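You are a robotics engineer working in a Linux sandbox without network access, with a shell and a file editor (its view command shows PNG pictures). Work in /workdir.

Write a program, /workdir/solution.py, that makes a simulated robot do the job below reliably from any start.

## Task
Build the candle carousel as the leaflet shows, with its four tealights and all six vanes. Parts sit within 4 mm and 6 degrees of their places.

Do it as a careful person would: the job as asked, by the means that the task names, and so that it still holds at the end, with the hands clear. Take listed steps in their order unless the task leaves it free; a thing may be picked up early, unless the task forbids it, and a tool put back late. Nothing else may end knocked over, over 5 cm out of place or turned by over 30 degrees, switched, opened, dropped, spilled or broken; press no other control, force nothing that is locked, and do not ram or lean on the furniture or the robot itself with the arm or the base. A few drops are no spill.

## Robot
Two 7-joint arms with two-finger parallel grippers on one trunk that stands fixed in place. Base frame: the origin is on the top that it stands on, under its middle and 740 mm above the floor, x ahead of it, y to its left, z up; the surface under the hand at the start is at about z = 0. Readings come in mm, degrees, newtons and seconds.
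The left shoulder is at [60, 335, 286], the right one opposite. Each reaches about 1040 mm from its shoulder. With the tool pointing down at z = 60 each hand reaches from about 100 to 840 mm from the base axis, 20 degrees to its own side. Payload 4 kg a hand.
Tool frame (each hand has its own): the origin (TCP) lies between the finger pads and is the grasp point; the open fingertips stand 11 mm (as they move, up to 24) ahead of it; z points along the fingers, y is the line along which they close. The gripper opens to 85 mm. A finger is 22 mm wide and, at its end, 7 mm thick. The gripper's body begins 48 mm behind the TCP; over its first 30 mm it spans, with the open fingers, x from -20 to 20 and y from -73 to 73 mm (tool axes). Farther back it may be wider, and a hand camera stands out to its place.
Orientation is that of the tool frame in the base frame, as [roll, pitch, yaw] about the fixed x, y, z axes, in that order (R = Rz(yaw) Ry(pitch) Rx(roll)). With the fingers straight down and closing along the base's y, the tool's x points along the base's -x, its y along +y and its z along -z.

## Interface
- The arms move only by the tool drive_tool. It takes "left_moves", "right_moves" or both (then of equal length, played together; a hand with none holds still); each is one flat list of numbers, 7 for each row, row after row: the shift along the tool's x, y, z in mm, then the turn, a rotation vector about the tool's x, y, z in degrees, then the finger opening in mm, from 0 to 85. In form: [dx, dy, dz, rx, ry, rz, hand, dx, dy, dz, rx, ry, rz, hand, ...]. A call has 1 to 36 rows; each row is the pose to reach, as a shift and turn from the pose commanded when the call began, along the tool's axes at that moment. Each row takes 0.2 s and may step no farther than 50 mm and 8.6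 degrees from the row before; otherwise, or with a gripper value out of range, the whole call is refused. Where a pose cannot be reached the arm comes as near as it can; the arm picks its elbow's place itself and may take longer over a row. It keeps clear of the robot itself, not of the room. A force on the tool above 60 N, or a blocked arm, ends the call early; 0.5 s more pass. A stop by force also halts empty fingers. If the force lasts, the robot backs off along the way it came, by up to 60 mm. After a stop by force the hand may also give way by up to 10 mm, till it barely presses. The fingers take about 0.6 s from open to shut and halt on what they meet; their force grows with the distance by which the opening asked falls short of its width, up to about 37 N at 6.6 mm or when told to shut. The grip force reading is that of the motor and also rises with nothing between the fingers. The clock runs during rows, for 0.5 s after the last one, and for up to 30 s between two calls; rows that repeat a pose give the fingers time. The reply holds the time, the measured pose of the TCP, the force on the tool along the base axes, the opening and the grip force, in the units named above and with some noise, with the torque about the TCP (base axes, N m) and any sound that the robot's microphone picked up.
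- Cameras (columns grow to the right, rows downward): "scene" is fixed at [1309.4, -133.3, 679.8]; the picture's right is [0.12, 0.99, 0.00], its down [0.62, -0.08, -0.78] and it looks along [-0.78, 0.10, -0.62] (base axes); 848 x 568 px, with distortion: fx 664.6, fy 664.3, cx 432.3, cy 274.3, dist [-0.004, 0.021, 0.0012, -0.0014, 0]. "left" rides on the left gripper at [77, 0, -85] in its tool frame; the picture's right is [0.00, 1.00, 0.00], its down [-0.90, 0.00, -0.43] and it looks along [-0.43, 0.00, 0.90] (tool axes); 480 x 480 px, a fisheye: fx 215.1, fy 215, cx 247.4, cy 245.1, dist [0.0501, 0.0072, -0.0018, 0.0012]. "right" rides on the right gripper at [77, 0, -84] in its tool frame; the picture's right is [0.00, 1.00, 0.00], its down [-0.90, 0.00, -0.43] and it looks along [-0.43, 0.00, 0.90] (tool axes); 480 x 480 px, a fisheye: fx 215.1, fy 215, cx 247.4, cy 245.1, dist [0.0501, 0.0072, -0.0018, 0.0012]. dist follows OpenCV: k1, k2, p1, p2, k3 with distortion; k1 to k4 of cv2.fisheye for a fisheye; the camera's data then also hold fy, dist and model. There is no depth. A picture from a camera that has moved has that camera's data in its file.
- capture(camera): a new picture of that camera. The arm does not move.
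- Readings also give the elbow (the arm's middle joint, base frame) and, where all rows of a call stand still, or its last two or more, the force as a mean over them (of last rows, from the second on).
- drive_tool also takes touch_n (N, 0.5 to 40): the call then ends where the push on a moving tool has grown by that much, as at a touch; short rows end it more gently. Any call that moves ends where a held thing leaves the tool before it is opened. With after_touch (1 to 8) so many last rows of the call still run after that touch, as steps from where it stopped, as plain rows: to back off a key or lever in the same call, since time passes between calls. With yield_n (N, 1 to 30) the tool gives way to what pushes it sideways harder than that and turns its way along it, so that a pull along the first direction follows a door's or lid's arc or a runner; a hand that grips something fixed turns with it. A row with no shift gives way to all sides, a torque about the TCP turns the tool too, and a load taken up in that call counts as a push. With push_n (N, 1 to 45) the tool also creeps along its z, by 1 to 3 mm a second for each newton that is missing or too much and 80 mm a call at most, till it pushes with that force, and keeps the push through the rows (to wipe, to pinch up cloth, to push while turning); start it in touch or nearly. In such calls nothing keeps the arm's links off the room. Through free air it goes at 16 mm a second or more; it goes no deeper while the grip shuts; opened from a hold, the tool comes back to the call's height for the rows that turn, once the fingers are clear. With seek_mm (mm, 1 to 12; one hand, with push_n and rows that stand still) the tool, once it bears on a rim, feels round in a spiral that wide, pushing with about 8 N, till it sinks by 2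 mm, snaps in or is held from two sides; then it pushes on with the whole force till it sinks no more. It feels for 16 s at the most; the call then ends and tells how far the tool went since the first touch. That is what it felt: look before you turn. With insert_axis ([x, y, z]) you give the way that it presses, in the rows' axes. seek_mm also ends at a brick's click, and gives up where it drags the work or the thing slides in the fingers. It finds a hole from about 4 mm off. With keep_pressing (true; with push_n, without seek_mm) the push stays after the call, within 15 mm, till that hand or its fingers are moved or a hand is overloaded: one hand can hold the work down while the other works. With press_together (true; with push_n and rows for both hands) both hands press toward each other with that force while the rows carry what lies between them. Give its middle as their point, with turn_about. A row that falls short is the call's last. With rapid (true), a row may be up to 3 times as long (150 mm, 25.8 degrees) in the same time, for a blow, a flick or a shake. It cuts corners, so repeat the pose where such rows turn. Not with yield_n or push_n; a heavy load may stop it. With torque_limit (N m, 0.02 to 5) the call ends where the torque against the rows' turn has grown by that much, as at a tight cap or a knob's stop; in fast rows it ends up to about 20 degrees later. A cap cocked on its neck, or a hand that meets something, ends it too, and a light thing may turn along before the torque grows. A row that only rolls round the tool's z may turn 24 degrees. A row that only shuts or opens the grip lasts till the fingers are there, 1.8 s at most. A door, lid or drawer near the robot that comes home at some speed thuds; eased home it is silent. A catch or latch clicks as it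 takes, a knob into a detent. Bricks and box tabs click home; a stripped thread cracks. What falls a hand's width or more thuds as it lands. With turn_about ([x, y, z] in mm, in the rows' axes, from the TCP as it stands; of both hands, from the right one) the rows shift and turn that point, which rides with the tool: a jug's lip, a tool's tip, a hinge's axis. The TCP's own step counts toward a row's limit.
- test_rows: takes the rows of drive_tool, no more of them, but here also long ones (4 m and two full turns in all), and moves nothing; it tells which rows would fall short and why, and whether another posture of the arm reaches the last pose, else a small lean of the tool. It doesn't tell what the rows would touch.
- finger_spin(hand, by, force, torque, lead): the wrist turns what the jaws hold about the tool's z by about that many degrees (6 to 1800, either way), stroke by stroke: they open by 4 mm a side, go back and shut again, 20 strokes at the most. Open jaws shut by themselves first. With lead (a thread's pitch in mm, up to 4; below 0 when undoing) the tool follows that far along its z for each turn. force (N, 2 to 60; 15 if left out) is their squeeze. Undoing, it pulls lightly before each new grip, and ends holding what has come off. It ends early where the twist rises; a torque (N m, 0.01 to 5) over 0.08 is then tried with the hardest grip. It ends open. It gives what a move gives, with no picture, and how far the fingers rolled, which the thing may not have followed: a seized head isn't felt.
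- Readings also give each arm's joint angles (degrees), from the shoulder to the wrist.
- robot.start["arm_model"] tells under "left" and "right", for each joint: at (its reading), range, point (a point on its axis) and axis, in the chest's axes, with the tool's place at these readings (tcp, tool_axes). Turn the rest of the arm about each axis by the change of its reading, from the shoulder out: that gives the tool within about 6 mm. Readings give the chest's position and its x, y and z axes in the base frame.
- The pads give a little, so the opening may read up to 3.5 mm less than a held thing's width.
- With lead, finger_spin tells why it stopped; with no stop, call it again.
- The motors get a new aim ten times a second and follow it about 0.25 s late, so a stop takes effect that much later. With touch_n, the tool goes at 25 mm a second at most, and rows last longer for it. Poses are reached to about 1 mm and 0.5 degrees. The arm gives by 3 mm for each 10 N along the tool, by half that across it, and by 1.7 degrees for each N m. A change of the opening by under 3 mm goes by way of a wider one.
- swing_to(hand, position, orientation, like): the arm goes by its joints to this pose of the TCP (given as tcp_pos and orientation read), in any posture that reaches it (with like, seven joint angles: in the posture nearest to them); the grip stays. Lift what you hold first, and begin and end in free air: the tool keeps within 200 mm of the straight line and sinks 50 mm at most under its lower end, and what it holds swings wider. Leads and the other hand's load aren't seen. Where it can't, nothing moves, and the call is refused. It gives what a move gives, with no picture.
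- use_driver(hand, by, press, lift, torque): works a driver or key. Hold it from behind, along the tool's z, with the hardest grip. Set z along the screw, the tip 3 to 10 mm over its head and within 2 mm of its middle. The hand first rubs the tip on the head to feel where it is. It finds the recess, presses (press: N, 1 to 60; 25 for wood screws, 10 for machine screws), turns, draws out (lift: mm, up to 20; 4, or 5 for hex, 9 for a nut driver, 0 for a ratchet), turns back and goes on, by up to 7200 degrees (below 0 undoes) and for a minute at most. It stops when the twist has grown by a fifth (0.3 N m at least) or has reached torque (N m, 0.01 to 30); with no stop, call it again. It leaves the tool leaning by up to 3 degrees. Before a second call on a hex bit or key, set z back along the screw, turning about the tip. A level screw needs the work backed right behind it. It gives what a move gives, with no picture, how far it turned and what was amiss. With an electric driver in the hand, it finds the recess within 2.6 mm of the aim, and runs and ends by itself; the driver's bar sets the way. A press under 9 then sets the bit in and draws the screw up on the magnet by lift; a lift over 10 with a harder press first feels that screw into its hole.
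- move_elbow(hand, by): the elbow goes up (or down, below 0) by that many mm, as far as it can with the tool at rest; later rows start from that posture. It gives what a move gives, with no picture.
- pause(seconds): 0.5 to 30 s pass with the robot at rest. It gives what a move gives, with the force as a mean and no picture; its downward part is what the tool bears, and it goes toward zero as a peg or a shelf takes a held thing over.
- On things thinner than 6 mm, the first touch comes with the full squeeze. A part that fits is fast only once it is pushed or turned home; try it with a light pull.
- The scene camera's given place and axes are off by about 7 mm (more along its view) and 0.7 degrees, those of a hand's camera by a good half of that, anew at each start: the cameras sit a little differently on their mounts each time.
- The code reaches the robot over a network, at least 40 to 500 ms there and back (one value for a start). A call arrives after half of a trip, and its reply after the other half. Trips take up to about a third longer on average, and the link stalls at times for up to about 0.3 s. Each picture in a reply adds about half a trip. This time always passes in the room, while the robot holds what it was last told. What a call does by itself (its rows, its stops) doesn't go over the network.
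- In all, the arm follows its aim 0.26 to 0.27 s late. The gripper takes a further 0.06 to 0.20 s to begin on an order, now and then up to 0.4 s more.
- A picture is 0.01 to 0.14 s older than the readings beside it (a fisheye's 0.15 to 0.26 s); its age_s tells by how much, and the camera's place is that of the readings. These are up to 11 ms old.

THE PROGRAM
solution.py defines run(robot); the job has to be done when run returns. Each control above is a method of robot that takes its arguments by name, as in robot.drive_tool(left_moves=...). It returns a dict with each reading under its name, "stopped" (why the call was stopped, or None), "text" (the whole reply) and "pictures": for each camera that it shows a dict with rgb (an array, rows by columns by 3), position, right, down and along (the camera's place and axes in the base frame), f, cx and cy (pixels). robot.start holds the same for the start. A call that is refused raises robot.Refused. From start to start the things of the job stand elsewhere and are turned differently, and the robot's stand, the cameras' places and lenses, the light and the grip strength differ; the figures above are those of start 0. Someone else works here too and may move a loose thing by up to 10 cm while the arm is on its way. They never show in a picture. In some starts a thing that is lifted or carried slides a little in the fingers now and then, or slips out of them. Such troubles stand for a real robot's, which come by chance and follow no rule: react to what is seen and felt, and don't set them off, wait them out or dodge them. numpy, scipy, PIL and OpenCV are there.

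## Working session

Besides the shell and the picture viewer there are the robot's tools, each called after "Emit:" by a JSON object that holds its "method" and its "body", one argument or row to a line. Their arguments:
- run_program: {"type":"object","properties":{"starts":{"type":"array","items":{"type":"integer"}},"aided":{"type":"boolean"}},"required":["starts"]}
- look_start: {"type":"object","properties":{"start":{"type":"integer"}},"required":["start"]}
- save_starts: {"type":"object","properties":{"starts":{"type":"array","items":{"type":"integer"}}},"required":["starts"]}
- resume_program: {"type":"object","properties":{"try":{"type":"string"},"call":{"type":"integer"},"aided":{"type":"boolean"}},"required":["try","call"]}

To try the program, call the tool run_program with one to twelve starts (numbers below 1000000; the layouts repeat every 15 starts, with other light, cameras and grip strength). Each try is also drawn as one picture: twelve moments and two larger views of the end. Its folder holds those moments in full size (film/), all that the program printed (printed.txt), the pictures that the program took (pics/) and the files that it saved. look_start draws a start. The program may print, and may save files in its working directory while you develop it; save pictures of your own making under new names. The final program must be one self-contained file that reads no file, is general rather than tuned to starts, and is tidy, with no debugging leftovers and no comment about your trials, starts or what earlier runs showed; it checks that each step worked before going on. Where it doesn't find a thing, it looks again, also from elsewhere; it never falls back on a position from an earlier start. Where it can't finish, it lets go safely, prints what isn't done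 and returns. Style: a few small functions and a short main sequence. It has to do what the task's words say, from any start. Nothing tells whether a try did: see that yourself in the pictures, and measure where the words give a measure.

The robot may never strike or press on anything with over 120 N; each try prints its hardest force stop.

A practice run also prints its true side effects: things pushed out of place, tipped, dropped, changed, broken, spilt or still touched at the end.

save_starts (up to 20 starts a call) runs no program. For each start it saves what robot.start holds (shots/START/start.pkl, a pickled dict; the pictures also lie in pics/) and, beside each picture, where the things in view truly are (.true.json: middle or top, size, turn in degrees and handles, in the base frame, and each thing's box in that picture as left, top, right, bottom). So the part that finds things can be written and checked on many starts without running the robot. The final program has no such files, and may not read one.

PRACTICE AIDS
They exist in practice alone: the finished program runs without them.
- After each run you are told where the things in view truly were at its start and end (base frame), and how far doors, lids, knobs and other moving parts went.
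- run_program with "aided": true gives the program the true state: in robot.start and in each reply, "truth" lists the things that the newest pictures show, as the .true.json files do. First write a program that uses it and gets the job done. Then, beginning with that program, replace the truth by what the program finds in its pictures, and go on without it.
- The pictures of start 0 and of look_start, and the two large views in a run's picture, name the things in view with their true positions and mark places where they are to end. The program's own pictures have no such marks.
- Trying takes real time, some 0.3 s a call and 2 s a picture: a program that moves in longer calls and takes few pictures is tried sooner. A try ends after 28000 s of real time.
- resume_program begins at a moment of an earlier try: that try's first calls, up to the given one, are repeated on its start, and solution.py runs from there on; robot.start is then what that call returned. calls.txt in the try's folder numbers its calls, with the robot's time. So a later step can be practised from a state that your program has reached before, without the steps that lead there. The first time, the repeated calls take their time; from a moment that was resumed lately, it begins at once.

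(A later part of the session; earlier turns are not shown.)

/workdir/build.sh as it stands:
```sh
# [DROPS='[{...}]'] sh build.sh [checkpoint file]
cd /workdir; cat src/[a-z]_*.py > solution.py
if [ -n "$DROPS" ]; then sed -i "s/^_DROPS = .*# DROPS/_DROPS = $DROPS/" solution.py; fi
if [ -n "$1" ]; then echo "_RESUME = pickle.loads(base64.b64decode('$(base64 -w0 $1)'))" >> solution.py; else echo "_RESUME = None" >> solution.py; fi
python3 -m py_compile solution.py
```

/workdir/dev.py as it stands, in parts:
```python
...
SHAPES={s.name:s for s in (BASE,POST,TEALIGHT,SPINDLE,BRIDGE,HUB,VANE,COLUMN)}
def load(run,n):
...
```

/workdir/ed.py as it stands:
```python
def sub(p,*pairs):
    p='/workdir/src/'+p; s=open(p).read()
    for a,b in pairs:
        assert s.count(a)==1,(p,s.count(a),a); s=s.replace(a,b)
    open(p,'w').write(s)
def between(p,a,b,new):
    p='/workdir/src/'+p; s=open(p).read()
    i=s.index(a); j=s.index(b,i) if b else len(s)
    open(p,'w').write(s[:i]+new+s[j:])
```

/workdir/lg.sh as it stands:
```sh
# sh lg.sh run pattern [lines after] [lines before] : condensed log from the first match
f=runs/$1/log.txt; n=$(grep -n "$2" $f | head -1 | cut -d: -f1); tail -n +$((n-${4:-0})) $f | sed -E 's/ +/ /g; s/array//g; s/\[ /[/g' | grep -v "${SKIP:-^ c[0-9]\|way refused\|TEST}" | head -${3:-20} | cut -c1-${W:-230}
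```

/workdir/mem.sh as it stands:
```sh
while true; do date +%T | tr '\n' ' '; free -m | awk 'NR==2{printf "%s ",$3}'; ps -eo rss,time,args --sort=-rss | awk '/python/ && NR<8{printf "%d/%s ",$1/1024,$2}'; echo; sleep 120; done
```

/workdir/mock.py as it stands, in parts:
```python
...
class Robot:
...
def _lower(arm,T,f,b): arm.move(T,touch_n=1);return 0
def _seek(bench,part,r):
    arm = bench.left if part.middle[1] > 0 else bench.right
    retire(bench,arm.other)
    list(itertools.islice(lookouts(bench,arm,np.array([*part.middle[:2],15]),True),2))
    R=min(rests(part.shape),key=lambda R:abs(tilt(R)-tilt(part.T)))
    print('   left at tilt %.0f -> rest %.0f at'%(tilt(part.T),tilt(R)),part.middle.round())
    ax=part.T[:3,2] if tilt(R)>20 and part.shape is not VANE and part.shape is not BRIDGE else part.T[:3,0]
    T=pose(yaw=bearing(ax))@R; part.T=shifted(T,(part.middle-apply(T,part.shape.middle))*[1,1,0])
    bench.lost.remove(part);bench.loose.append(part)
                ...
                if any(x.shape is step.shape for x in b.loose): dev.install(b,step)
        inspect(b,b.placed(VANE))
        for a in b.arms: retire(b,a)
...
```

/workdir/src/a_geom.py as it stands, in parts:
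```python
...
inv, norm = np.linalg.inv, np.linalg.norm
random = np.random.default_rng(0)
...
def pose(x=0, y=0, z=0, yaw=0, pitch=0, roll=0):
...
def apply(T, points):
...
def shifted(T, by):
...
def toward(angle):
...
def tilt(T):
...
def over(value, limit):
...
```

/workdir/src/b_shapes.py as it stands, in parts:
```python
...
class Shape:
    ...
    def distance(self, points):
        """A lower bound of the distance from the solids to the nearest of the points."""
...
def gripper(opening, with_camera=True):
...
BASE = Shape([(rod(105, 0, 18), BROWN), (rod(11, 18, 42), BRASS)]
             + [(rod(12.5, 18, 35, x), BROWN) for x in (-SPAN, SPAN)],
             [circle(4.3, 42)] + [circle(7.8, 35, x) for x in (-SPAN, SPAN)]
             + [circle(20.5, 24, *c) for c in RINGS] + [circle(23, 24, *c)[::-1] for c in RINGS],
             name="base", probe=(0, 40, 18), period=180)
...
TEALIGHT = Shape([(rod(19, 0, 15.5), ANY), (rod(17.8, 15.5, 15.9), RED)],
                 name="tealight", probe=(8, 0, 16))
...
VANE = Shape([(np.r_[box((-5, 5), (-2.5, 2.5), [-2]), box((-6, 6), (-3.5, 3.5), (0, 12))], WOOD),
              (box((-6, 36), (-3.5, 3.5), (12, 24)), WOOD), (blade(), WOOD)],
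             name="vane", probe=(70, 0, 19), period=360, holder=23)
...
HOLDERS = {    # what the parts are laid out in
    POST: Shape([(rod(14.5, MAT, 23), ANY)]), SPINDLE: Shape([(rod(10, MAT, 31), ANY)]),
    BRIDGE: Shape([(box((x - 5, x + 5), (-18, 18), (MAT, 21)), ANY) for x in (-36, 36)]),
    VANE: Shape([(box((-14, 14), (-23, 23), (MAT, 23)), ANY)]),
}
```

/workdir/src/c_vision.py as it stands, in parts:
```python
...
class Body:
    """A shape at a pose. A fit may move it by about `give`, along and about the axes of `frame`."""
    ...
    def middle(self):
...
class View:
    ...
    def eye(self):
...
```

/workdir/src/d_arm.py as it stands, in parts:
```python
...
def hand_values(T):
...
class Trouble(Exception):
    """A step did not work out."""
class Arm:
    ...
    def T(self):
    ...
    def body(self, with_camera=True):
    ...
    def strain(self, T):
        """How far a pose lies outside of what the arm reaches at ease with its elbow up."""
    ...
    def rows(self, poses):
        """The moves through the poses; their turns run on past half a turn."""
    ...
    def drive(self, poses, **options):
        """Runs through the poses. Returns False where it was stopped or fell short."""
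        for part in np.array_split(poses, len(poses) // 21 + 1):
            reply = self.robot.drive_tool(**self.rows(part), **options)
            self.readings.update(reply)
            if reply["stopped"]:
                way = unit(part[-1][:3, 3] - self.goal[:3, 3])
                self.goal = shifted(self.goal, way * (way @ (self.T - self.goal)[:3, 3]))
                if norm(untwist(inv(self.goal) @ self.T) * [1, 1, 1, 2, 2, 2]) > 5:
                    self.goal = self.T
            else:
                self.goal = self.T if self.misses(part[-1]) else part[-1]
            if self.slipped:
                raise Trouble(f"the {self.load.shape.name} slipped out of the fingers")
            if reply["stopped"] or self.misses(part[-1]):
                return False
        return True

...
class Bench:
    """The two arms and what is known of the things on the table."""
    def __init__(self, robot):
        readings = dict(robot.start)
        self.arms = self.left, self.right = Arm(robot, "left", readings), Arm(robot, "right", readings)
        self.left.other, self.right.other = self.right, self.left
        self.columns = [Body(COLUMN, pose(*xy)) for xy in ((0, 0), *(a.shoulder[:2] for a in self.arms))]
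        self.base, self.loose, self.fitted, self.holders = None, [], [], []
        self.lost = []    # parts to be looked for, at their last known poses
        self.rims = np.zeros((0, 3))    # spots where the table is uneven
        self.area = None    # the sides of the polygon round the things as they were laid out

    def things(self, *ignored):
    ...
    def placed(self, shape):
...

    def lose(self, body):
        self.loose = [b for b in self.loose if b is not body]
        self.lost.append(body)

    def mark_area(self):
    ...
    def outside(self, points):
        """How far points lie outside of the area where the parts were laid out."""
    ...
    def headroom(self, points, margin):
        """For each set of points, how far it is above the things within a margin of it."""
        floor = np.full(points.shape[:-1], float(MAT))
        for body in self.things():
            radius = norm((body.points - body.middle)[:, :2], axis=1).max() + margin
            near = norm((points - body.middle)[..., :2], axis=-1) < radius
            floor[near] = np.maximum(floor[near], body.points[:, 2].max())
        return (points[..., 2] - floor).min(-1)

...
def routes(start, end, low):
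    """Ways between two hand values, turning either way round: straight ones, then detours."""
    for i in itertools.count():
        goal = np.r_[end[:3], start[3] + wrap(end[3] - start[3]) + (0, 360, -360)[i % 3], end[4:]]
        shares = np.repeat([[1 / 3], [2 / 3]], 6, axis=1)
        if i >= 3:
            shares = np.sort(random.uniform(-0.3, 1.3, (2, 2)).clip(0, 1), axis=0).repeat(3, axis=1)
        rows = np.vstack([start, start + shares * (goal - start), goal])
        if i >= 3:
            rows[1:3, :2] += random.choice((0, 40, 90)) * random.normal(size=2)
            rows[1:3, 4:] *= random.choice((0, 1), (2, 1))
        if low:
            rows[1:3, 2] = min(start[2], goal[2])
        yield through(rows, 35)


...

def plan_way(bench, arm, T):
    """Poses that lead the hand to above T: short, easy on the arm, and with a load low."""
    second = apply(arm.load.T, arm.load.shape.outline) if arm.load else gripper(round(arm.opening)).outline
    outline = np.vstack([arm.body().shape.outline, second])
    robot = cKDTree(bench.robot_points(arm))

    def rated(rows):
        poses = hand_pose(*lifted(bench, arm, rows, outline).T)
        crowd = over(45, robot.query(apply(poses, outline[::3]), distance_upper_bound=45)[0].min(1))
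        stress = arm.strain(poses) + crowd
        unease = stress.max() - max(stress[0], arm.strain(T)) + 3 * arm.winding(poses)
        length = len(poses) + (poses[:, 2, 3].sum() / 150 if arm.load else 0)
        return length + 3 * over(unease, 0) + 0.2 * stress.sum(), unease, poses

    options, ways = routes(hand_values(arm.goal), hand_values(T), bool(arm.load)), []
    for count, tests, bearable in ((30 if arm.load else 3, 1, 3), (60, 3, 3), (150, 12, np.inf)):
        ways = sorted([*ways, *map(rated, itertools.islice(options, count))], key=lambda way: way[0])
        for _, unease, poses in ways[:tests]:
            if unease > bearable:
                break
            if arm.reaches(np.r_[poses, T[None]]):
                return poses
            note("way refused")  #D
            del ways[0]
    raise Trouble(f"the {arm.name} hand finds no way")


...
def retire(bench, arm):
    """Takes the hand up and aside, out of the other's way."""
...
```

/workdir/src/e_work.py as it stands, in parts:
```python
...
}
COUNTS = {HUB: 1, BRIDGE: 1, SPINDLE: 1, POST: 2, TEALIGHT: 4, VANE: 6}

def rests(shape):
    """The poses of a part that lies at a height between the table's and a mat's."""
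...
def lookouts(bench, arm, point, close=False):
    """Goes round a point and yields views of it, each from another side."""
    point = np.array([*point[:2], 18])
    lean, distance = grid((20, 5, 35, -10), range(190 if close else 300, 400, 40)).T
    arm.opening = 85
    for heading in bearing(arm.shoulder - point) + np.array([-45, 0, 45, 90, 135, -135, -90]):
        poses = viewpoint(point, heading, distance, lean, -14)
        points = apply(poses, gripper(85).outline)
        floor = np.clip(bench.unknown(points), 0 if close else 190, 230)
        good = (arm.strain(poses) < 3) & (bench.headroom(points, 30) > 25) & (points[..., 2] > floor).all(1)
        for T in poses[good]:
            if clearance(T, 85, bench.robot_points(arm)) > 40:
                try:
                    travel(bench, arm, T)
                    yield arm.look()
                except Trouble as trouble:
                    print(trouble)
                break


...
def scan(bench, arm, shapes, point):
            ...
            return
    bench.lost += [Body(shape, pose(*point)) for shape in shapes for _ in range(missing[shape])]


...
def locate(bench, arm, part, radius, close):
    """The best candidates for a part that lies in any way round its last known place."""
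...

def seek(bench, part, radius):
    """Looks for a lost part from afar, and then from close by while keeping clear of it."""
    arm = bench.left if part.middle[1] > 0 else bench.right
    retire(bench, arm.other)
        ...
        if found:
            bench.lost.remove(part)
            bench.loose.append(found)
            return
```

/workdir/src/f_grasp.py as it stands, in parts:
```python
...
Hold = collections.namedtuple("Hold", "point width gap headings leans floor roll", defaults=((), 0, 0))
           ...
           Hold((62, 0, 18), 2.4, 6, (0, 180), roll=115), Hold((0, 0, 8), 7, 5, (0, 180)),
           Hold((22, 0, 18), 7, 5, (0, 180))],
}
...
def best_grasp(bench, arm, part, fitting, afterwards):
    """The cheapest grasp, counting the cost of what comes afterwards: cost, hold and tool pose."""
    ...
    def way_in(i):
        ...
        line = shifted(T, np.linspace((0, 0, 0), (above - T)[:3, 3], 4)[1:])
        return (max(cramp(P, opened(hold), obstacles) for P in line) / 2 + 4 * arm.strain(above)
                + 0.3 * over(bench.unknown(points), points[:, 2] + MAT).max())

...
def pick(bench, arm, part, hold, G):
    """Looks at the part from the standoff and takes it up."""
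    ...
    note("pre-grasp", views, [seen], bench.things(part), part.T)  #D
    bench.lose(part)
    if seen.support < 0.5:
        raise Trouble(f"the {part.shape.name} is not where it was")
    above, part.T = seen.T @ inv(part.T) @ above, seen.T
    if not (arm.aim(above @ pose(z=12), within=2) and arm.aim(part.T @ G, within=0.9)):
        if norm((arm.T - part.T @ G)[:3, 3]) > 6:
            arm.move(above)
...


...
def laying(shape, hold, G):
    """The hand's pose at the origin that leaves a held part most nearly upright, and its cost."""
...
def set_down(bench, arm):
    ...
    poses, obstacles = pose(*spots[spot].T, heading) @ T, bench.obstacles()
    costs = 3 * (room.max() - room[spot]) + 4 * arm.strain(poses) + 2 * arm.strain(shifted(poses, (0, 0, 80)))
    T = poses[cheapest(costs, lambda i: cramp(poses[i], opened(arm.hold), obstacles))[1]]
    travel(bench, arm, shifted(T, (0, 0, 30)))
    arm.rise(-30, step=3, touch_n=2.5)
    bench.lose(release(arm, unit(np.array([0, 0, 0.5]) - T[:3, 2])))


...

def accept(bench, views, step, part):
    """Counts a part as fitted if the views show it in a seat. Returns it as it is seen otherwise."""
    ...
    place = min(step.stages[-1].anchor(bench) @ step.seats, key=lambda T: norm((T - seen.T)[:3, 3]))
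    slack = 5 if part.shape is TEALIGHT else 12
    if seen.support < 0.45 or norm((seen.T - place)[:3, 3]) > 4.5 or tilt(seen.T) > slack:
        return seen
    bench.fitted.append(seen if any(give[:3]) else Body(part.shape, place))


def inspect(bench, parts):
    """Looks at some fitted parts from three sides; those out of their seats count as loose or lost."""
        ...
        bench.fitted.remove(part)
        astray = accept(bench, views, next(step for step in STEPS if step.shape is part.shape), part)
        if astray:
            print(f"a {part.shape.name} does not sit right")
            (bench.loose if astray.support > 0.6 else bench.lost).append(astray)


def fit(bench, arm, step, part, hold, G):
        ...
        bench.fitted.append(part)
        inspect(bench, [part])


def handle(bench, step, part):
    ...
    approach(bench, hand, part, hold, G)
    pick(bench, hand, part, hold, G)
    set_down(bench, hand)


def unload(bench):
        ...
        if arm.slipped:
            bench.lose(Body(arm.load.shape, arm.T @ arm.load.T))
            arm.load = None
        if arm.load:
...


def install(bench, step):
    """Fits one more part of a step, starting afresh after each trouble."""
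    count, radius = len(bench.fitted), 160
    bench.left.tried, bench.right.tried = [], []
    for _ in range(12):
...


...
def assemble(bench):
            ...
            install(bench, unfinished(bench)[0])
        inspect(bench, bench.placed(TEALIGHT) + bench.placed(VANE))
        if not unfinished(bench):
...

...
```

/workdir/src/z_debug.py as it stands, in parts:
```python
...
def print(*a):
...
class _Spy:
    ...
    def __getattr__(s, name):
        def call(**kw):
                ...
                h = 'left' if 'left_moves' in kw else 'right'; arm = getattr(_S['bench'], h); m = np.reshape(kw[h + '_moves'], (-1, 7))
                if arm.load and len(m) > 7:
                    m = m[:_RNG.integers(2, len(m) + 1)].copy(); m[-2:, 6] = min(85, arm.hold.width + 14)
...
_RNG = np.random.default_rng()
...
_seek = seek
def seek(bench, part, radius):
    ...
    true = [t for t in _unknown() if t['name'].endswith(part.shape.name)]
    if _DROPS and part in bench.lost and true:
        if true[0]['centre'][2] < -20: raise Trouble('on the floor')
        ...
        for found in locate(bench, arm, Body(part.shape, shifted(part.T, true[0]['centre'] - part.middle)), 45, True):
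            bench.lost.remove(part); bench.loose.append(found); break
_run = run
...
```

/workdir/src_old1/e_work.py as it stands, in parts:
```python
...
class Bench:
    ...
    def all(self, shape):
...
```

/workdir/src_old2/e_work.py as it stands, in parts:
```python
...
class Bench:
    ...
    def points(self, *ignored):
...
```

```bash
cd /workdir && cat > t.py <<'E'
from ed import *
sub('d_arm.py',
("            radius = norm((body.points - body.middle)[:, :2], axis=1).max() + margin\n",
 "            radius = norm((body.points - body.middle)[:, :2], axis=1).max()\n            radius += margin if body in self.loose else min(margin, 40)\n"),
('''def plan_way(bench, arm, T):
    """Poses that lead the hand to above T: short, easy on the arm, and with a load low."""
''','''def strain_above(bench, arm, T):
    """The arm's strain where it comes in to a pose over what stands near that."""
    lift = over(18, bench.headroom(apply(T, gripper(60).outline), 80))
    return arm.strain(shifted(T, np.multiply.outer(lift, (0, 0, 1))))


def hazard(bench, places):
    """How bad a fall from these places would be: from high up, into the carousel or off the table."""
    inward = np.clip(190 - norm((places - bench.base.middle)[:, :2], axis=1), 0, 80)
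    return (places[:, 2] / 150 * (1 + inward / 40) + np.clip(bench.outside(places) + 20, 0, 80) / 25).sum()


def plan_way(bench, arm, T):
    """Poses that lead the hand to above T: short, easy on the arm and safe for its load."""
'''),
("        length = len(poses) + (poses[:, 2, 3].sum() / 150 if arm.load else 0)\n",
 "        length = len(poses) + (hazard(bench, apply(poses, arm.load.middle)) if arm.load else 0)\n"),
("((30 if arm.load else 3, 1, 3),","((90 if arm.load else 3, 1, 3),"),
("            rows[1:3, 4:] *= random.choice((0, 1), (2, 1))\n","            rows[1:3, 4:] *= random.choice((0, 1), (2, 1))\n            rows[1:3, 4:] += random.choice((0, 0, 15)) * random.normal(size=2)\n"),
)
sub('e_work.py',
("        good = (arm.strain(poses) < 3) & (bench.headroom(points, 30) > 25) & (points[..., 2] > floor).all(1)\n        for T in poses[good]:\n",
 "        easy = arm.strain(poses) + strain_above(bench, arm, poses) < 5\n        for T in poses[easy & (bench.headroom(points, 30) > 25) & (points[..., 2] > floor).all(1)]:\n"))
sub('f_grasp.py',
("           Hold((22, 0, 18), 7, 5, (0, 180))],","           Hold((22, 0, 18), 7, 5, (0, 180)), Hold((82, 0, 18), 36, 5, (0, 180), roll=25)],"),
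("/ 2 + 4 * arm.strain(above)\n","/ 2 + 4 * strain_above(bench, arm, above)\n"),
("2 * arm.strain(shifted(poses, (0, 0, 80)))\n","3 * strain_above(bench, arm, poses)\n"),
('''def accept(bench, views, step, part):''','''def accept(bench, views, step, part, slack=1):'''),
('''    slack = 5 if part.shape is TEALIGHT else 12
    if seen.support < 0.45 or norm((seen.T - place)[:3, 3]) > 4.5 or tilt(seen.T) > slack:
''','''    error = max(norm((seen.T - place)[:3, 3]) / 4.5, tilt(seen.T) / (6 if part.shape is TEALIGHT else 12))
    if seen.support < 0.45 or error > slack:
'''),
("def inspect(bench, parts):","def inspect(bench, parts, slack):"),
("if step.shape is part.shape), part)","if step.shape is part.shape), part, slack)"),
("inspect(bench, [part])","inspect(bench, [part], 1.3)"),
("bench.placed(TEALIGHT) + bench.placed(VANE))","bench.placed(TEALIGHT) + bench.placed(VANE), 2.5)"),
)
E
python3 t.py; sed -i 's/inspect(b,b.placed(VANE))/inspect(b,b.placed(VANE),2)/' mock.py
cat > ck.py <<'E'
# loads a checkpoint into a mock bench
from mock import *
import dev
def load_ck(f):
    st=int(f.split('start')[1].split('/')[0]);R=pickle.load(open(f,'rb'))
    r=Robot(st if glob.glob('shots/%d'%st) else st%15);b=r.b=Bench(r)
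    SH={**SHAPES,**{'h_'+k.name:s for k,s in HOLDERS.items()}}
    def _load(o,memo):
        if isinstance(o,tuple) and len(o) and isinstance(o[0],str) and o[0]=='Body':
            if o[1] not in memo:
                x=memo[o[1]]=Body(BASE,np.eye(4));vars(x).update({k:_load(v,memo) for k,v in o[2].items()})
            return memo[o[1]]
        if isinstance(o,tuple) and len(o) and isinstance(o[0],str) and o[0]=='Shape': return SH[o[1]]
        if isinstance(o,list): return [_load(v,memo) for v in o]
        if isinstance(o,dict): return {k:_load(v,memo) for k,v in o.items()}
        return o
    vars(b).update(_load(R['bench'],{}))
    return r,b
def plans(b,part):
    out=[]
    for a in b.arms:
        c,h,G=best_grasp(b,a,part,False,lambda h,G:laying(part.shape,h,G)[0])
        out.append((c,a.name,h and (h.point,h.width,h.gap),h and hand_values(part.T@G).round()))
    return min(out,key=lambda o:o[0])
E
cat > t.py <<'E'
from ck import *
r,b=load_ck(sorted(glob.glob('runs/018_start116/ck*'))[-1])
fs=sorted(glob.glob('runs/018_start116/n*.pkl'));d=load('018_start116',int(fs[-1][-7:-4]))
part=d['bodies'][0];b.loose.append(part);t=time.time();print(plans(b,part),time.time()-t)
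# random poses in the frame
rng=np.random.default_rng(1)
for ck in sorted(glob.glob('runs/018_start108/ck*'))[-7:-1:3]:
  r,b=load_ck(ck);print(ck,len(b.fitted));res=[]
  for k in range(24):
    R=rests(VANE)[rng.integers(6)];T=pose(yaw=rng.uniform(0,360))@R
    c=b.base.middle+rng.uniform(55,130)*toward(rng.uniform(0,360));T=shifted(T,(c-apply(T,VANE.middle))*[1,1,0]-[0,0,4.5])
    for z in range(0,40,2):
        part=Body(VANE,shifted(T,(0,0,z)))
        if min(o.distance(part.points) for o in b.things())>-.5: break
    else: continue
    b.loose.append(part);p=plans(b,part);b.loose.remove(part)
    res.append('r%d z%d:%d%s'%(norm((c-b.base.middle)[:2]),z,min(p[0],1000),p[2] and p[2][0][0:1]))
  print(' '.join(res))
E
(python3 mock.py 3 4 10 13 > m1.txt 2>&1 &); python3 t.py; grep -v '^\[' m1.txt
```

```text
(np.float64(248.76096182562816), 'right', ((82, 0, 18), 36, 5), array([438., -54.,  50.,  -5.,   8.,  23.])) 1.101654291152954
runs/018_start108/ck0324.pkl 9
r57 z26:360(22,) r79 z34:1000(62,) r65 z18:219(82,) r74 z34:118(0,) r128 z2:44(22,) r95 z34:117(0,) r93 z18:1000(62,) r113 z36:16(82,) r94 z12:212(20,) r103 z30:124(62,) r117 z16:132(0,) r111 z18:70(20,) r114 z18:54(20,) r69 z28:671(20,) r120 z18:115(0,) r55 z20:138(20,) r76 z34:119(0,) r115 z0:169(20,) r122 z14:97(62,) r56 z18:197(11,) r121 z26:136(20,) r112 z14:105(62,)
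runs/018_start108/ck0439.pkl 12
r116 z14:114(20,) r78 z30:1000(62,) r62 z32:157(0,) r104 z12:123(20,) r102 z32:749(20,) r107 z18:70(20,) r86 z34:127(0,) r117 z22:94(62,) r98 z20:74(11,) r111 z14:119(62,) r106 z16:104(20,) r70 z26:89(62,) r113 z2:373(82,) r77 z30:1000(62,) r69 z26:136(20,) r118 z18:40(82,) r107 z30:93(62,)
```

```bash
cd /workdir && cat > t.py <<'E'
from ed import *
sub('d_arm.py',
("        self.lost = []    # parts to be looked for, at their last known poses\n","        self.lost = {}    # parts to be looked for, and how far they may be from their last known places\n"),
("    def lose(self, body):\n","    def lose(self, body, radius):\n"),
("        self.lost.append(body)\n","        self.lost[body] = radius\n"))
sub('e_work.py',
("    bench.lost += [Body(shape, pose(*point)) for shape in shapes for _ in range(missing[shape])]\n",
 "    bench.lost.update({Body(shape, pose(*point)): 260 for shape in shapes for _ in range(missing[shape])})\n"))
between('e_work.py','def seek(',None,'''def seek(bench, part):
    """Looks for a lost part from afar if need be, and then from close by while keeping clear of it."""
    arm, radius = bench.left if part.middle[1] > 0 else bench.right, bench.lost[part]
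    bench.lost[part] = min(radius + 100, 400)
    retire(bench, arm.other)
    for hint in locate(bench, arm, part, radius, close=False) if radius > NEARBY else [part]:
        bench.loose.append(hint)
        found = next(locate(bench, arm, hint, NEARBY, close=True), None)
        bench.loose.remove(hint)
        if found:
            del bench.lost[part]
            bench.loose.append(found)
            return

''')
sub('e_work.py',("COUNTS = {","NEARBY = 35    # how far a part may be from where it was just seen or put\nCOUNTS = {"))
sub('f_grasp.py',
("    bench.lose(part)\n    if seen.support < 0.5:\n        raise Trouble(f\"the {part.shape.name} is not where it was\")\n",
 "    if seen.support < 0.5:\n        bench.lose(part, 130)\n        raise Trouble(f\"the {part.shape.name} is not where it was\")\n    bench.lose(part, NEARBY)\n"),
("    bench.lost.remove(part)\n    arm.load,","    del bench.lost[part]\n    arm.load,"),
("- T[:3, 2])))\n","- T[:3, 2])), NEARBY)\n"),
("            (bench.loose if astray.support > 0.6 else bench.lost).append(astray)\n","            if astray.support > 0.6:\n                bench.loose.append(astray)\n            else:\n                bench.lose(astray, 160)\n"),
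("            bench.lose(Body(arm.load.shape, arm.T @ arm.load.T))\n","            bench.lose(Body(arm.load.shape, arm.T @ arm.load.T), 160)\n"),
("    count, radius = len(bench.fitted), 160\n","    count = len(bench.fitted)\n"),
("                seek(bench, part, radius)\n            radius = min(radius + 80, 400) if bench.lost else 160\n","                seek(bench, part)\n"),
("    pick(bench, hand, part, hold, G)\n    set_down","    pick(bench, hand, part, hold, G @ pose(z=3))    # deep enough to feel the table under a flat part\n    set_down"),
)
sub('z_debug.py',("def seek(bench, part, radius):\n    t0 = time.process_time(); _seek(bench, part, radius);","def seek(bench, part):\n    t0 = time.process_time(); _seek(bench, part);"),
("    if _DROPS and part in bench.lost and true:","    if _DROPS and bench.lost.get(part, 0) > 200 and true:"),
("bench.lost.remove(part); bench","del bench.lost[part]; bench"),
("if arm.load and len(m) > 7:","if arm.load and len(m) > 7 and _RNG.random() < .7:"))
E
python3 t.py; sed -i 's/def _seek(bench,part,r):/def _seek(bench,part):/; s/bench.lost.remove(part)/del bench.lost[part]/' mock.py; python3 mock.py 5 | tail -1; DROPS="[dict(tealight=.1,vane=.75,post=.25,bridge=.2,hub=.2,spindle=.2)]" sh build.sh; (nohup sh mem.sh > mem.txt 2>&1 &)
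```

```text
5 15 15 rows 297 1840 strain 2 [] 25s
```

Emit:
{"method": "run_program", "body": {
  "starts": [100,101,102,104,105,107],
  "aided": true
}}

```text
start 100: the program ran to its end; ended at 2355 s after 1072 calls; force stops 0; side effects: spin vane is still touched; picture: runs/019_start100/film.png
truly, at the start (base frame, mm): carousel base middle [444.0, 19.0, 21.0], turned 102.0 degrees; carousel vane middle [826.0, -182.0, 22.0], turned -45.0 degrees; carousel vane middle [794.0, -215.0, 22.0], turned -45.0 degrees; carousel vane middle [762.0, -248.0, 22.0], turned -45.0 degrees; carousel vane middle [729.0, -280.0, 22.0], turned -45.0 degrees; carousel vane middle [697.0, -313.0, 22.0], turned -45.0 degrees; carousel vane middle [664.0, -346.0, 22.0], turned -45.0 degrees; carousel tealight middle [740.0, -111.0, 17.0], turned 135.0 degrees; carousel tealight middle [691.0, -160.0, 17.0], turned 135.0 degrees; carousel tealight middle [642.0, -210.0, 17.0], turned 135.0 degrees; carousel tealight middle [592.0, -260.0, 17.0], turned 135.0 degrees; carousel post middle [133.0, 233.0, 81.0], turned 140.0 degrees; carousel post middle [182.0, 290.0, 81.0], turned 140.0 degrees; carousel spindle middle [205.0, 179.0, 96.0], turned 140.0 degrees; carousel bridge middle [360.0, 238.0, 27.0], turned -130.0 degrees; carousel hub middle [293.0, 314.0, 32.0], turned 140.0 degrees
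truly, at the end (base frame, mm): carousel base middle [444.0, 19.0, 21.0], turned 102.0 degrees; carousel vane middle [381.0, 42.0, 192.0], turned 160.0 degrees; carousel vane middle [550.0, -28.0, 10.0], turned 59.0 degrees; carousel vane middle [641.0, -20.0, 7.0], turned -42.0 degrees; carousel vane middle [506.0, -3.0, 192.0], turned -20.0 degrees; carousel vane middle [653.0, -48.0, 218.0], turned 24.0 degrees; carousel vane middle [665.0, -345.0, 22.0], turned -45.0 degrees; carousel tealight middle [490.0, 80.0, 28.0], turned 172.0 degrees; carousel tealight middle [511.0, -17.0, 28.0], turned -18.0 degrees; carousel tealight middle [377.0, 55.0, 28.0], turned -18.0 degrees; carousel tealight middle [397.0, -40.0, 28.0], turned 27.0 degrees; carousel post middle [432.0, 76.0, 92.0], turned -103.0 degrees; carousel post middle [456.0, -37.0, 92.0], turned -119.0 degrees; carousel spindle middle [444.0, 19.0, 107.0], turned -102.0 degrees; carousel bridge middle [444.0, 19.0, 154.0], turned 101.0 degrees; carousel hub middle [444.0, 19.0, 195.0], turned -140.0 degrees
ted; [c1072] Traceback (most recent call last):
  File "solution.py", line 1617, in run
    _run(_Spy(robot))
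    ~~~~^^^^^^^^^^^^^
  File "solution.py", line 1482, in run
    assemble(bench)
    ~~~~~~~~^^^^^^^
  File "solution.py", line 1472, in assemble
    install(bench, unfinished(bench)[0])
    ~~~~~~~^^^^^^^^^^^^^^^^^^^^^^^^^^^^^
  File "solution.py", line 1602, in install
    checkpoint(bench)
    ~~~~~~~~~~^^^^^^^
  File "solution.py", line 1579, in checkpoint
    pickle.dump(state, open('ck%04d.pkl' % _S['calls'], 'wb'))
    ~~~~~~~~~~~^^^^^^^^^^^^^^^^^^^^^^^^^^^^^^^^^^^^^^^^^^^^^^^
_pickle.PicklingError: Can't pickle <class '<run_path>.Body'>: import of module '<run_path>' failed
 | sim 2355 real 3527

start 101: the program ran to its end; ended at 2139 s after 876 calls; force stops 0; side effects: none; picture: runs/019_start101/film.png
truly, at the start (base frame, mm): carousel base middle [509.0, -17.0, 21.0], turned 122.0 degrees; carousel vane middle [834.0, -208.0, 22.0], turned -53.0 degrees; carousel vane middle [797.0, -235.0, 22.0], turned -53.0 degrees; carousel vane middle [760.0, -263.0, 22.0], turned -53.0 degrees; carousel vane middle [723.0, -290.0, 22.0], turned -53.0 degrees; carousel vane middle [686.0, -317.0, 22.0], turned -53.0 degrees; carousel vane middle [649.0, -345.0, 22.0], turned -53.0 degrees; carousel tealight middle [759.0, -124.0, 17.0], turned 127.0 degrees; carousel tealight middle [703.0, -166.0, 17.0], turned 127.0 degrees; carousel tealight middle [647.0, -208.0, 17.0], turned 127.0 degrees; carousel tealight middle [590.0, -249.0, 17.0], turned 127.0 degrees; carousel post middle [182.0, 170.0, 81.0], turned 141.0 degrees; carousel post middle [230.0, 228.0, 81.0], turned 141.0 degrees; carousel spindle middle [255.0, 117.0, 96.0], turned 141.0 degrees; carousel bridge middle [409.0, 178.0, 27.0], turned -129.0 degrees;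 carousel hub middle [341.0, 253.0, 32.0], turned 141.0 degrees
truly, at the end (base frame, mm): carousel base middle [519.0, 2.0, 21.0], turned 123.0 degrees; carousel vane middle [576.0, 37.0, 192.0], turned 31.0 degrees; carousel vane middle [645.0, -135.0, 7.0], turned -169.0 degrees; carousel vane middle [462.0, -33.0, 192.0], turned -148.0 degrees; carousel vane middle [723.0, -290.0, 22.0], turned -53.0 degrees; carousel vane middle [686.0, -317.0, 22.0], turned -53.0 degrees; carousel vane middle [649.0, -345.0, 22.0], turned -53.0 degrees; carousel tealight middle [444.0, 11.0, 28.0], turned 145.0 degrees; carousel tealight middle [497.0, -69.0, 28.0], turned -66.0 degrees; carousel tealight middle [594.0, -7.0, 28.0], turned -172.0 degrees; carousel tealight middle [684.0, -30.0, 19.0], turned -138.0 degrees; carousel post middle [550.0, -46.0, 92.0], turned 2.0 degrees; carousel post middle [487.0, 51.0, 92.0], turned -7.0 degrees; carousel spindle middle [519.0, 3.0, 107.0], turned 29.0 degrees; carousel bridge middle [519.0, 3.0, 154.0], turned -58.0 degrees; carousel hub middle [519.0, 2.0, 195.0], turned -28.0 degrees
vane; [c876] Traceback (most recent call last):
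  File "solution.py", line 1617, in run
    _run(_Spy(robot))
    ~~~~^^^^^^^^^^^^^
  File "solution.py", line 1482, in run
    assemble(bench)
    ~~~~~~~~^^^^^^^
  File "solution.py", line 1472, in assemble
    install(bench, unfinished(bench)[0])
    ~~~~~~~^^^^^^^^^^^^^^^^^^^^^^^^^^^^^
  File "solution.py", line 1602, in install
    checkpoint(bench)
    ~~~~~~~~~~^^^^^^^
  File "solution.py", line 1579, in checkpoint
    pickle.dump(state, open('ck%04d.pkl' % _S['calls'], 'wb'))
    ~~~~~~~~~~~^^^^^^^^^^^^^^^^^^^^^^^^^^^^^^^^^^^^^^^^^^^^^^^
_pickle.PicklingError: Can't pickle <class '<run_path>.Body'>: import of module '<run_path>' failed
 | sim 2139 real 3220

start 102: the program ran to its end; ended at 375 s after 141 calls; force stops 0; side effects: spin light is still touched; picture: runs/019_start102/film.png
truly, at the start (base frame, mm): carousel base middle [493.0, -5.0, 21.0], turned 165.0 degrees; carousel vane middle [818.0, -212.0, 22.0], turned -46.0 degrees; carousel vane middle [784.0, -244.0, 22.0], turned -46.0 degrees; carousel vane middle [751.0, -276.0, 22.0], turned -46.0 degrees; carousel vane middle [718.0, -308.0, 22.0], turned -46.0 degrees; carousel vane middle [685.0, -339.0, 22.0], turned -46.0 degrees; carousel vane middle [652.0, -371.0, 22.0], turned -46.0 degrees; carousel tealight middle [733.0, -138.0, 17.0], turned 134.0 degrees; carousel tealight middle [683.0, -187.0, 17.0], turned 134.0 degrees; carousel tealight middle [632.0, -235.0, 17.0], turned 134.0 degrees; carousel tealight middle [582.0, -284.0, 17.0], turned 134.0 degrees; carousel post middle [177.0, 229.0, 81.0], turned 133.0 degrees; carousel post middle [232.0, 280.0, 81.0], turned 133.0 degrees; carousel spindle middle [241.0, 166.0, 96.0], turned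 133.0 degrees; carousel bridge middle [402.0, 205.0, 27.0], turned -137.0 degrees; carousel hub middle [346.0, 289.0, 32.0], turned 133.0 degrees
truly, at the end (base frame, mm): carousel base middle [493.0, -5.0, 21.0], turned 165.0 degrees; carousel vane middle [818.0, -212.0, 22.0], turned -46.0 degrees; carousel vane middle [784.0, -244.0, 22.0], turned -46.0 degrees; carousel vane middle [751.0, -276.0, 22.0], turned -46.0 degrees; carousel vane middle [718.0, -308.0, 22.0], turned -46.0 degrees; carousel vane middle [685.0, -339.0, 22.0], turned -46.0 degrees; carousel vane middle [652.0, -371.0, 22.0], turned -46.0 degrees; carousel tealight middle [536.0, -188.0, 232.0], turned 140.0 degrees; carousel tealight middle [683.0, -187.0, 17.0], turned 134.0 degrees; carousel tealight middle [632.0, -235.0, 17.0], turned 134.0 degrees; carousel tealight middle [582.0, -284.0, 17.0], turned 134.0 degrees; carousel post middle [177.0, 229.0, 81.0], turned 133.0 degrees; carousel post middle [232.0, 280.0, 81.0], turned 133.0 degrees; carousel spindle middle [241.0, 166.0, 96.0], turned 133.0 degrees; carousel bridge middle [402.0, 205.0, 27.0], turned -137.0 degrees; carousel hub middle [346.0, 289.0, 32.0], turned 133.0 degrees
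tted; [c141] Traceback (most recent call last):
  File "solution.py", line 1617, in run
    _run(_Spy(robot))
    ~~~~^^^^^^^^^^^^^
  File "solution.py", line 1482, in run
    assemble(bench)
    ~~~~~~~~^^^^^^^
  File "solution.py", line 1472, in assemble
    install(bench, unfinished(bench)[0])
    ~~~~~~~^^^^^^^^^^^^^^^^^^^^^^^^^^^^^
  File "solution.py", line 1602, in install
    checkpoint(bench)
    ~~~~~~~~~~^^^^^^^
  File "solution.py", line 1579, in checkpoint
    pickle.dump(state, open('ck%04d.pkl' % _S['calls'], 'wb'))
    ~~~~~~~~~~~^^^^^^^^^^^^^^^^^^^^^^^^^^^^^^^^^^^^^^^^^^^^^^^
_pickle.PicklingError: Can't pickle <class '<run_path>.Body'>: import of module '<run_path>' failed
 | sim 375 real 590

start 104: the program ran to its end; ended at 210 s after 68 calls; force stops 0; side effects: none; picture: runs/019_start104/film.png
truly, at the start (base frame, mm): carousel base middle [485.0, 74.0, 21.0], turned 129.0 degrees; carousel vane middle [848.0, -223.0, 22.0], turned -52.0 degrees; carousel vane middle [812.0, -252.0, 22.0], turned -52.0 degrees; carousel vane middle [776.0, -280.0, 22.0], turned -52.0 degrees; carousel vane middle [740.0, -308.0, 22.0], turned -52.0 degrees; carousel vane middle [704.0, -337.0, 22.0], turned -52.0 degrees; carousel vane middle [667.0, -365.0, 22.0], turned -52.0 degrees; carousel tealight middle [772.0, -142.0, 17.0], turned 128.0 degrees; carousel tealight middle [717.0, -185.0, 17.0], turned 128.0 degrees; carousel tealight middle [662.0, -228.0, 17.0], turned 128.0 degrees; carousel tealight middle [606.0, -271.0, 17.0], turned 128.0 degrees; carousel post middle [117.0, 229.0, 81.0], turned 137.0 degrees; carousel post middle [168.0, 284.0, 81.0], turned 137.0 degrees; carousel spindle middle [187.0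, 172.0, 96.0], turned 137.0 degrees; carousel bridge middle [344.0, 224.0, 27.0], turned -133.0 degrees; carousel hub middle [281.0, 303.0, 32.0], turned 137.0 degrees
truly, at the end (base frame, mm): carousel base middle [485.0, 74.0, 21.0], turned 129.0 degrees; carousel vane middle [848.0, -223.0, 22.0], turned -52.0 degrees; carousel vane middle [812.0, -252.0, 22.0], turned -52.0 degrees; carousel vane middle [776.0, -280.0, 22.0], turned -52.0 degrees; carousel vane middle [740.0, -308.0, 22.0], turned -52.0 degrees; carousel vane middle [704.0, -337.0, 22.0], turned -52.0 degrees; carousel vane middle [667.0, -365.0, 22.0], turned -52.0 degrees; carousel tealight middle [772.0, -142.0, 17.0], turned 128.0 degrees; carousel tealight middle [717.0, -185.0, 17.0], turned 128.0 degrees; carousel tealight middle [662.0, -228.0, 17.0], turned 128.0 degrees; carousel tealight middle [606.0, -271.0, 17.0], turned 128.0 degrees; carousel post middle [117.0, 229.0, 81.0], turned 137.0 degrees; carousel post middle [168.0, 284.0, 81.0], turned 137.0 degrees; carousel spindle middle [187.0, 172.0, 96.0], turned 137.0 degrees; carousel bridge middle [344.0, 224.0, 27.0], turned -133.0 degrees; carousel hub middle [281.0, 303.0, 32.0], turned 137.0 degrees
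[c68] Traceback (most recent call last):
  File "solution.py", line 1617, in run
    _run(_Spy(robot))
    ~~~~^^^^^^^^^^^^^
  File "solution.py", line 1481, in run
    survey(bench)
    ~~~~~~^^^^^^^
  File "solution.py", line 1585, in survey
    return checkpoint(bench)
  File "solution.py", line 1579, in checkpoint
    pickle.dump(state, open('ck%04d.pkl' % _S['calls'], 'wb'))
    ~~~~~~~~~~~^^^^^^^^^^^^^^^^^^^^^^^^^^^^^^^^^^^^^^^^^^^^^^^
_pickle.PicklingError: Can't pickle <class '<run_path>.Body'>: import of module '<run_path>' failed
 | sim 210 real 403

start 105: the program ran to its end; ended at 1738 s after 812 calls; force stops 0; side effects: spin vane is still touched; picture: runs/019_start105/film.png
truly, at the start (base frame, mm): carousel base middle [489.0, 20.0, 21.0], turned 144.0 degrees; carousel vane middle [827.0, -200.0, 22.0], turned -36.0 degrees; carousel vane middle [800.0, -238.0, 22.0], turned -36.0 degrees; carousel vane middle [773.0, -275.0, 22.0], turned -36.0 degrees; carousel vane middle [747.0, -312.0, 22.0], turned -36.0 degrees; carousel vane middle [720.0, -350.0, 22.0], turned -36.0 degrees; carousel vane middle [693.0, -387.0, 22.0], turned -36.0 degrees; carousel tealight middle [731.0, -143.0, 17.0], turned 144.0 degrees; carousel tealight middle [690.0, -200.0, 17.0], turned 144.0 degrees; carousel tealight middle [649.0, -257.0, 17.0], turned 144.0 degrees; carousel tealight middle [608.0, -314.0, 17.0], turned 144.0 degrees; carousel post middle [147.0, 175.0, 81.0], turned 150.0 degrees; carousel post middle [185.0, 240.0, 81.0], turned 150.0 degrees; carousel spindle middle [228.0, 134.0, 96.0], turned 150.0 degrees; carousel bridge middle [369.0, 220.0, 27.0], turned -120.0 degrees; carousel hub middle [290.0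, 283.0, 32.0], turned 150.0 degrees
truly, at the end (base frame, mm): carousel base middle [490.0, 20.0, 21.0], turned 144.0 degrees; carousel vane middle [553.0, 41.0, 190.0], turned 19.0 degrees; carousel vane middle [558.0, -187.0, 104.0], turned 10.0 degrees; carousel vane middle [773.0, -275.0, 22.0], turned -35.0 degrees; carousel vane middle [746.0, -312.0, 22.0], turned -35.0 degrees; carousel vane middle [719.0, -350.0, 22.0], turned -35.0 degrees; carousel vane middle [693.0, -387.0, 22.0], turned -35.0 degrees; carousel tealight middle [415.0, 0.0, 28.0], turned -161.0 degrees; carousel tealight middle [495.0, -57.0, 28.0], turned 110.0 degrees; carousel tealight middle [484.0, 95.0, 28.0], turned 168.0 degrees; carousel tealight middle [563.0, 39.0, 28.0], turned 139.0 degrees; carousel post middle [537.0, -14.0, 92.0], turned -65.0 degrees; carousel post middle [442.0, 53.0, 92.0], turned -19.0 degrees; carousel spindle middle [490.0, 20.0, 107.0], turned -44.0 degrees; carousel bridge middle [490.0, 20.0, 154.0], turned -36.0 degrees; carousel hub middle [490.0, 20.0, 195.0], turned 19.0 degrees
tted; [c812] Traceback (most recent call last):
  File "solution.py", line 1617, in run
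    _run(_Spy(robot))
    ~~~~^^^^^^^^^^^^^
  File "solution.py", line 1482, in run
    assemble(bench)
    ~~~~~~~~^^^^^^^
  File "solution.py", line 1472, in assemble
    install(bench, unfinished(bench)[0])
    ~~~~~~~^^^^^^^^^^^^^^^^^^^^^^^^^^^^^
  File "solution.py", line 1602, in install
    checkpoint(bench)
    ~~~~~~~~~~^^^^^^^
  File "solution.py", line 1579, in checkpoint
    pickle.dump(state, open('ck%04d.pkl' % _S['calls'], 'wb'))
    ~~~~~~~~~~~^^^^^^^^^^^^^^^^^^^^^^^^^^^^^^^^^^^^^^^^^^^^^^^
_pickle.PicklingError: Can't pickle <class '<run_path>.Body'>: import of module '<run_path>' failed
 | sim 1738 real 2907

start 107: the program ran to its end; ended at 1044 s after 476 calls; force stops 0; side effects: none; picture: runs/019_start107/film.png
truly, at the start (base frame, mm): carousel base middle [494.0, -39.0, 21.0], turned 133.0 degrees; carousel vane middle [822.0, -198.0, 22.0], turned -42.0 degrees; carousel vane middle [791.0, -232.0, 22.0], turned -42.0 degrees; carousel vane middle [760.0, -266.0, 22.0], turned -42.0 degrees; carousel vane middle [729.0, -300.0, 22.0], turned -42.0 degrees; carousel vane middle [699.0, -334.0, 22.0], turned -42.0 degrees; carousel vane middle [668.0, -368.0, 22.0], turned -42.0 degrees; carousel tealight middle [733.0, -130.0, 17.0], turned 138.0 degrees; carousel tealight middle [686.0, -182.0, 17.0], turned 138.0 degrees; carousel tealight middle [639.0, -234.0, 17.0], turned 138.0 degrees; carousel tealight middle [592.0, -286.0, 17.0], turned 138.0 degrees; carousel post middle [172.0, 154.0, 81.0], turned 151.0 degrees; carousel post middle [209.0, 219.0, 81.0], turned 151.0 degrees; carousel spindle middle [253.0, 114.0, 96.0], turned 151.0 degrees; carousel bridge middle [394.0, 201.0, 27.0], turned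 -119.0 degrees; carousel hub middle [315.0, 263.0, 32.0], turned 151.0 degrees
truly, at the end (base frame, mm): carousel base middle [494.0, -39.0, 21.0], turned 133.0 degrees; carousel vane middle [559.0, -26.0, 192.0], turned 11.0 degrees; carousel vane middle [695.0, -255.0, 26.0], turned -45.0 degrees; carousel vane middle [428.0, -53.0, 192.0], turned -169.0 degrees; carousel vane middle [729.0, -300.0, 22.0], turned -42.0 degrees; carousel vane middle [698.0, -334.0, 22.0], turned -42.0 degrees; carousel vane middle [668.0, -368.0, 22.0], turned -42.0 degrees; carousel tealight middle [419.0, -43.0, 28.0], turned 21.0 degrees; carousel tealight middle [485.0, -113.0, 28.0], turned -29.0 degrees; carousel tealight middle [503.0, 37.0, 28.0], turned -29.0 degrees; carousel tealight middle [570.0, -35.0, 28.0], turned 19.0 degrees; carousel post middle [533.0, -81.0, 92.0], turned -77.0 degrees; carousel post middle [454.0, 3.0, 92.0], turned 13.0 degrees; carousel spindle middle [494.0, -39.0, 107.0], turned 76.0 degrees; carousel bridge middle [494.0, -39.0, 154.0], turned 133.0 degrees; carousel hub middle [494.0, -39.0, 195.0], turned -109.0 degrees
vane; [c476] Traceback (most recent call last):
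  File "solution.py", line 1617, in run
    _run(_Spy(robot))
    ~~~~^^^^^^^^^^^^^
  File "solution.py", line 1482, in run
    assemble(bench)
    ~~~~~~~~^^^^^^^
  File "solution.py", line 1472, in assemble
    install(bench, unfinished(bench)[0])
    ~~~~~~~^^^^^^^^^^^^^^^^^^^^^^^^^^^^^
  File "solution.py", line 1602, in install
    checkpoint(bench)
    ~~~~~~~~~~^^^^^^^
  File "solution.py", line 1579, in checkpoint
    pickle.dump(state, open('ck%04d.pkl' % _S['calls'], 'wb'))
    ~~~~~~~~~~~^^^^^^^^^^^^^^^^^^^^^^^^^^^^^^^^^^^^^^^^^^^^^^^
_pickle.PicklingError: Can't pickle <class '<run_path>.Body'>: import of module '<run_path>' failed
 | sim 1044 real 1849
```

```bash
cd /workdir; tail -n 12 mem.txt | head -2; for r in 100 101 102 104 105 107; do echo "== $r"; grep -v "^  \|^## [a-z]\|CHECKP\|Traceback\|_pickle" runs/019_start$r/log.txt | sed -E 's/^the //; s/ at \(.*//; s/slipped out of the fingers/slipped/' | uniq -c | sed -E 's/^ +1 //; s/^ +//' | tr '\n' ';' | cut -c1-1300; echo; done; W=400 sh lg.sh 019_start104 '## scan' 12 | sed -E 's/ \([^)]*\)//g; s/ y-?[0-9]+ t[0-9]+//g'
```

```text
14:01:03 870 245/00:10:36 236/00:09:55 194/00:10:01 16/00:00:28 15/00:00:03 15/00:00:03 
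14:03:03 933 273/00:11:20 267/00:10:52 200/00:11:08 16/00:00:29 15/00:00:03 15/00:00:03 
== 100
tealight is not where it was;## DROP tealight;tealight slipped;## DROP vane;vane slipped;fingers missed the vane;right hand finds no way;fingers missed the vane;8 vane lies where the hands cannot take it;SKIPPED a vane could not be fitted;## DROP vane;vane slipped;fingers missed the vane;vane is not where it was;fingers missed the vane;7 fingers met something beside the vane;SKIPPED a vane could not be fitted;## DROP vane;vane slipped;vane is not where it was;right hand was held up on its way;9 right hand finds no way;SKIPPED a vane could not be fitted;;

== 101
## DROP tealight;tealight slipped;a tealight is not to be found;ASSISTED tealight;a tealight is not to be found;2 fingers missed the tealight;tealight is not where it was;5 fingers missed the tealight;SKIPPED a tealight could not be fitted;## DROP hub;2 hub slipped;## DROP vane;vane slipped;4 right hand was held up on its way;ASSISTED vane;fingers met something beside the vane;;

== 102
## DROP tealight;tealight slipped;right hand was held up on its way;10 right hand met something on its way down;SKIPPED a tealight could not be fitted;;

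== 104
;

== 105
## DROP tealight;tealight slipped;## DROP bridge;bridge slipped;## DROP vane;vane slipped;vane does not go in;## DROP vane;vane slipped;4 right hand was held up on its way;ASSISTED vane;11 right hand met something on its way down;SKIPPED a vane could not be fitted;;

== 107
## DROP spindle;spindle slipped;## DROP vane;vane slipped;ASSISTED vane;;

## scan [n3] | hub s0.96 TRUE d[1.5 -0.6 0.2]
## found
## scan [n4] | bridge s0.87 TRUE d[1.8 -0.2 -0.1]
## found
## scan [n5] | spindle s0.89 TRUE d[1.6 -0.9 0. ]
## found
## scan [n6] | post s0.86 TRUE d[-0.1 -1.2 0.4] | post s0.78 TRUE d[0.9 -0.8 0.4]
 ELBOW {'hand': 'right', 'by': 400} [366.5, -156.7, 513.0]
 ELBOW {'hand': 'right', 'by': 400} [150.3, -50.5, 587.2]
## calibrate [n7] | base s0.92 TRUE d[0.4 -1.1 -0.1]
## found
## scan [n8] | tealight s0.95 TRUE d[1.1 -0.9 -0. ] | tealight s0.95 TRUE d[0.2 -1.5 0.1] | tealight s0.94 TRUE d[0.8 -1.3 0.3] | tealight s0.94 TRUE d[0.1 -0.1 0.2]
```

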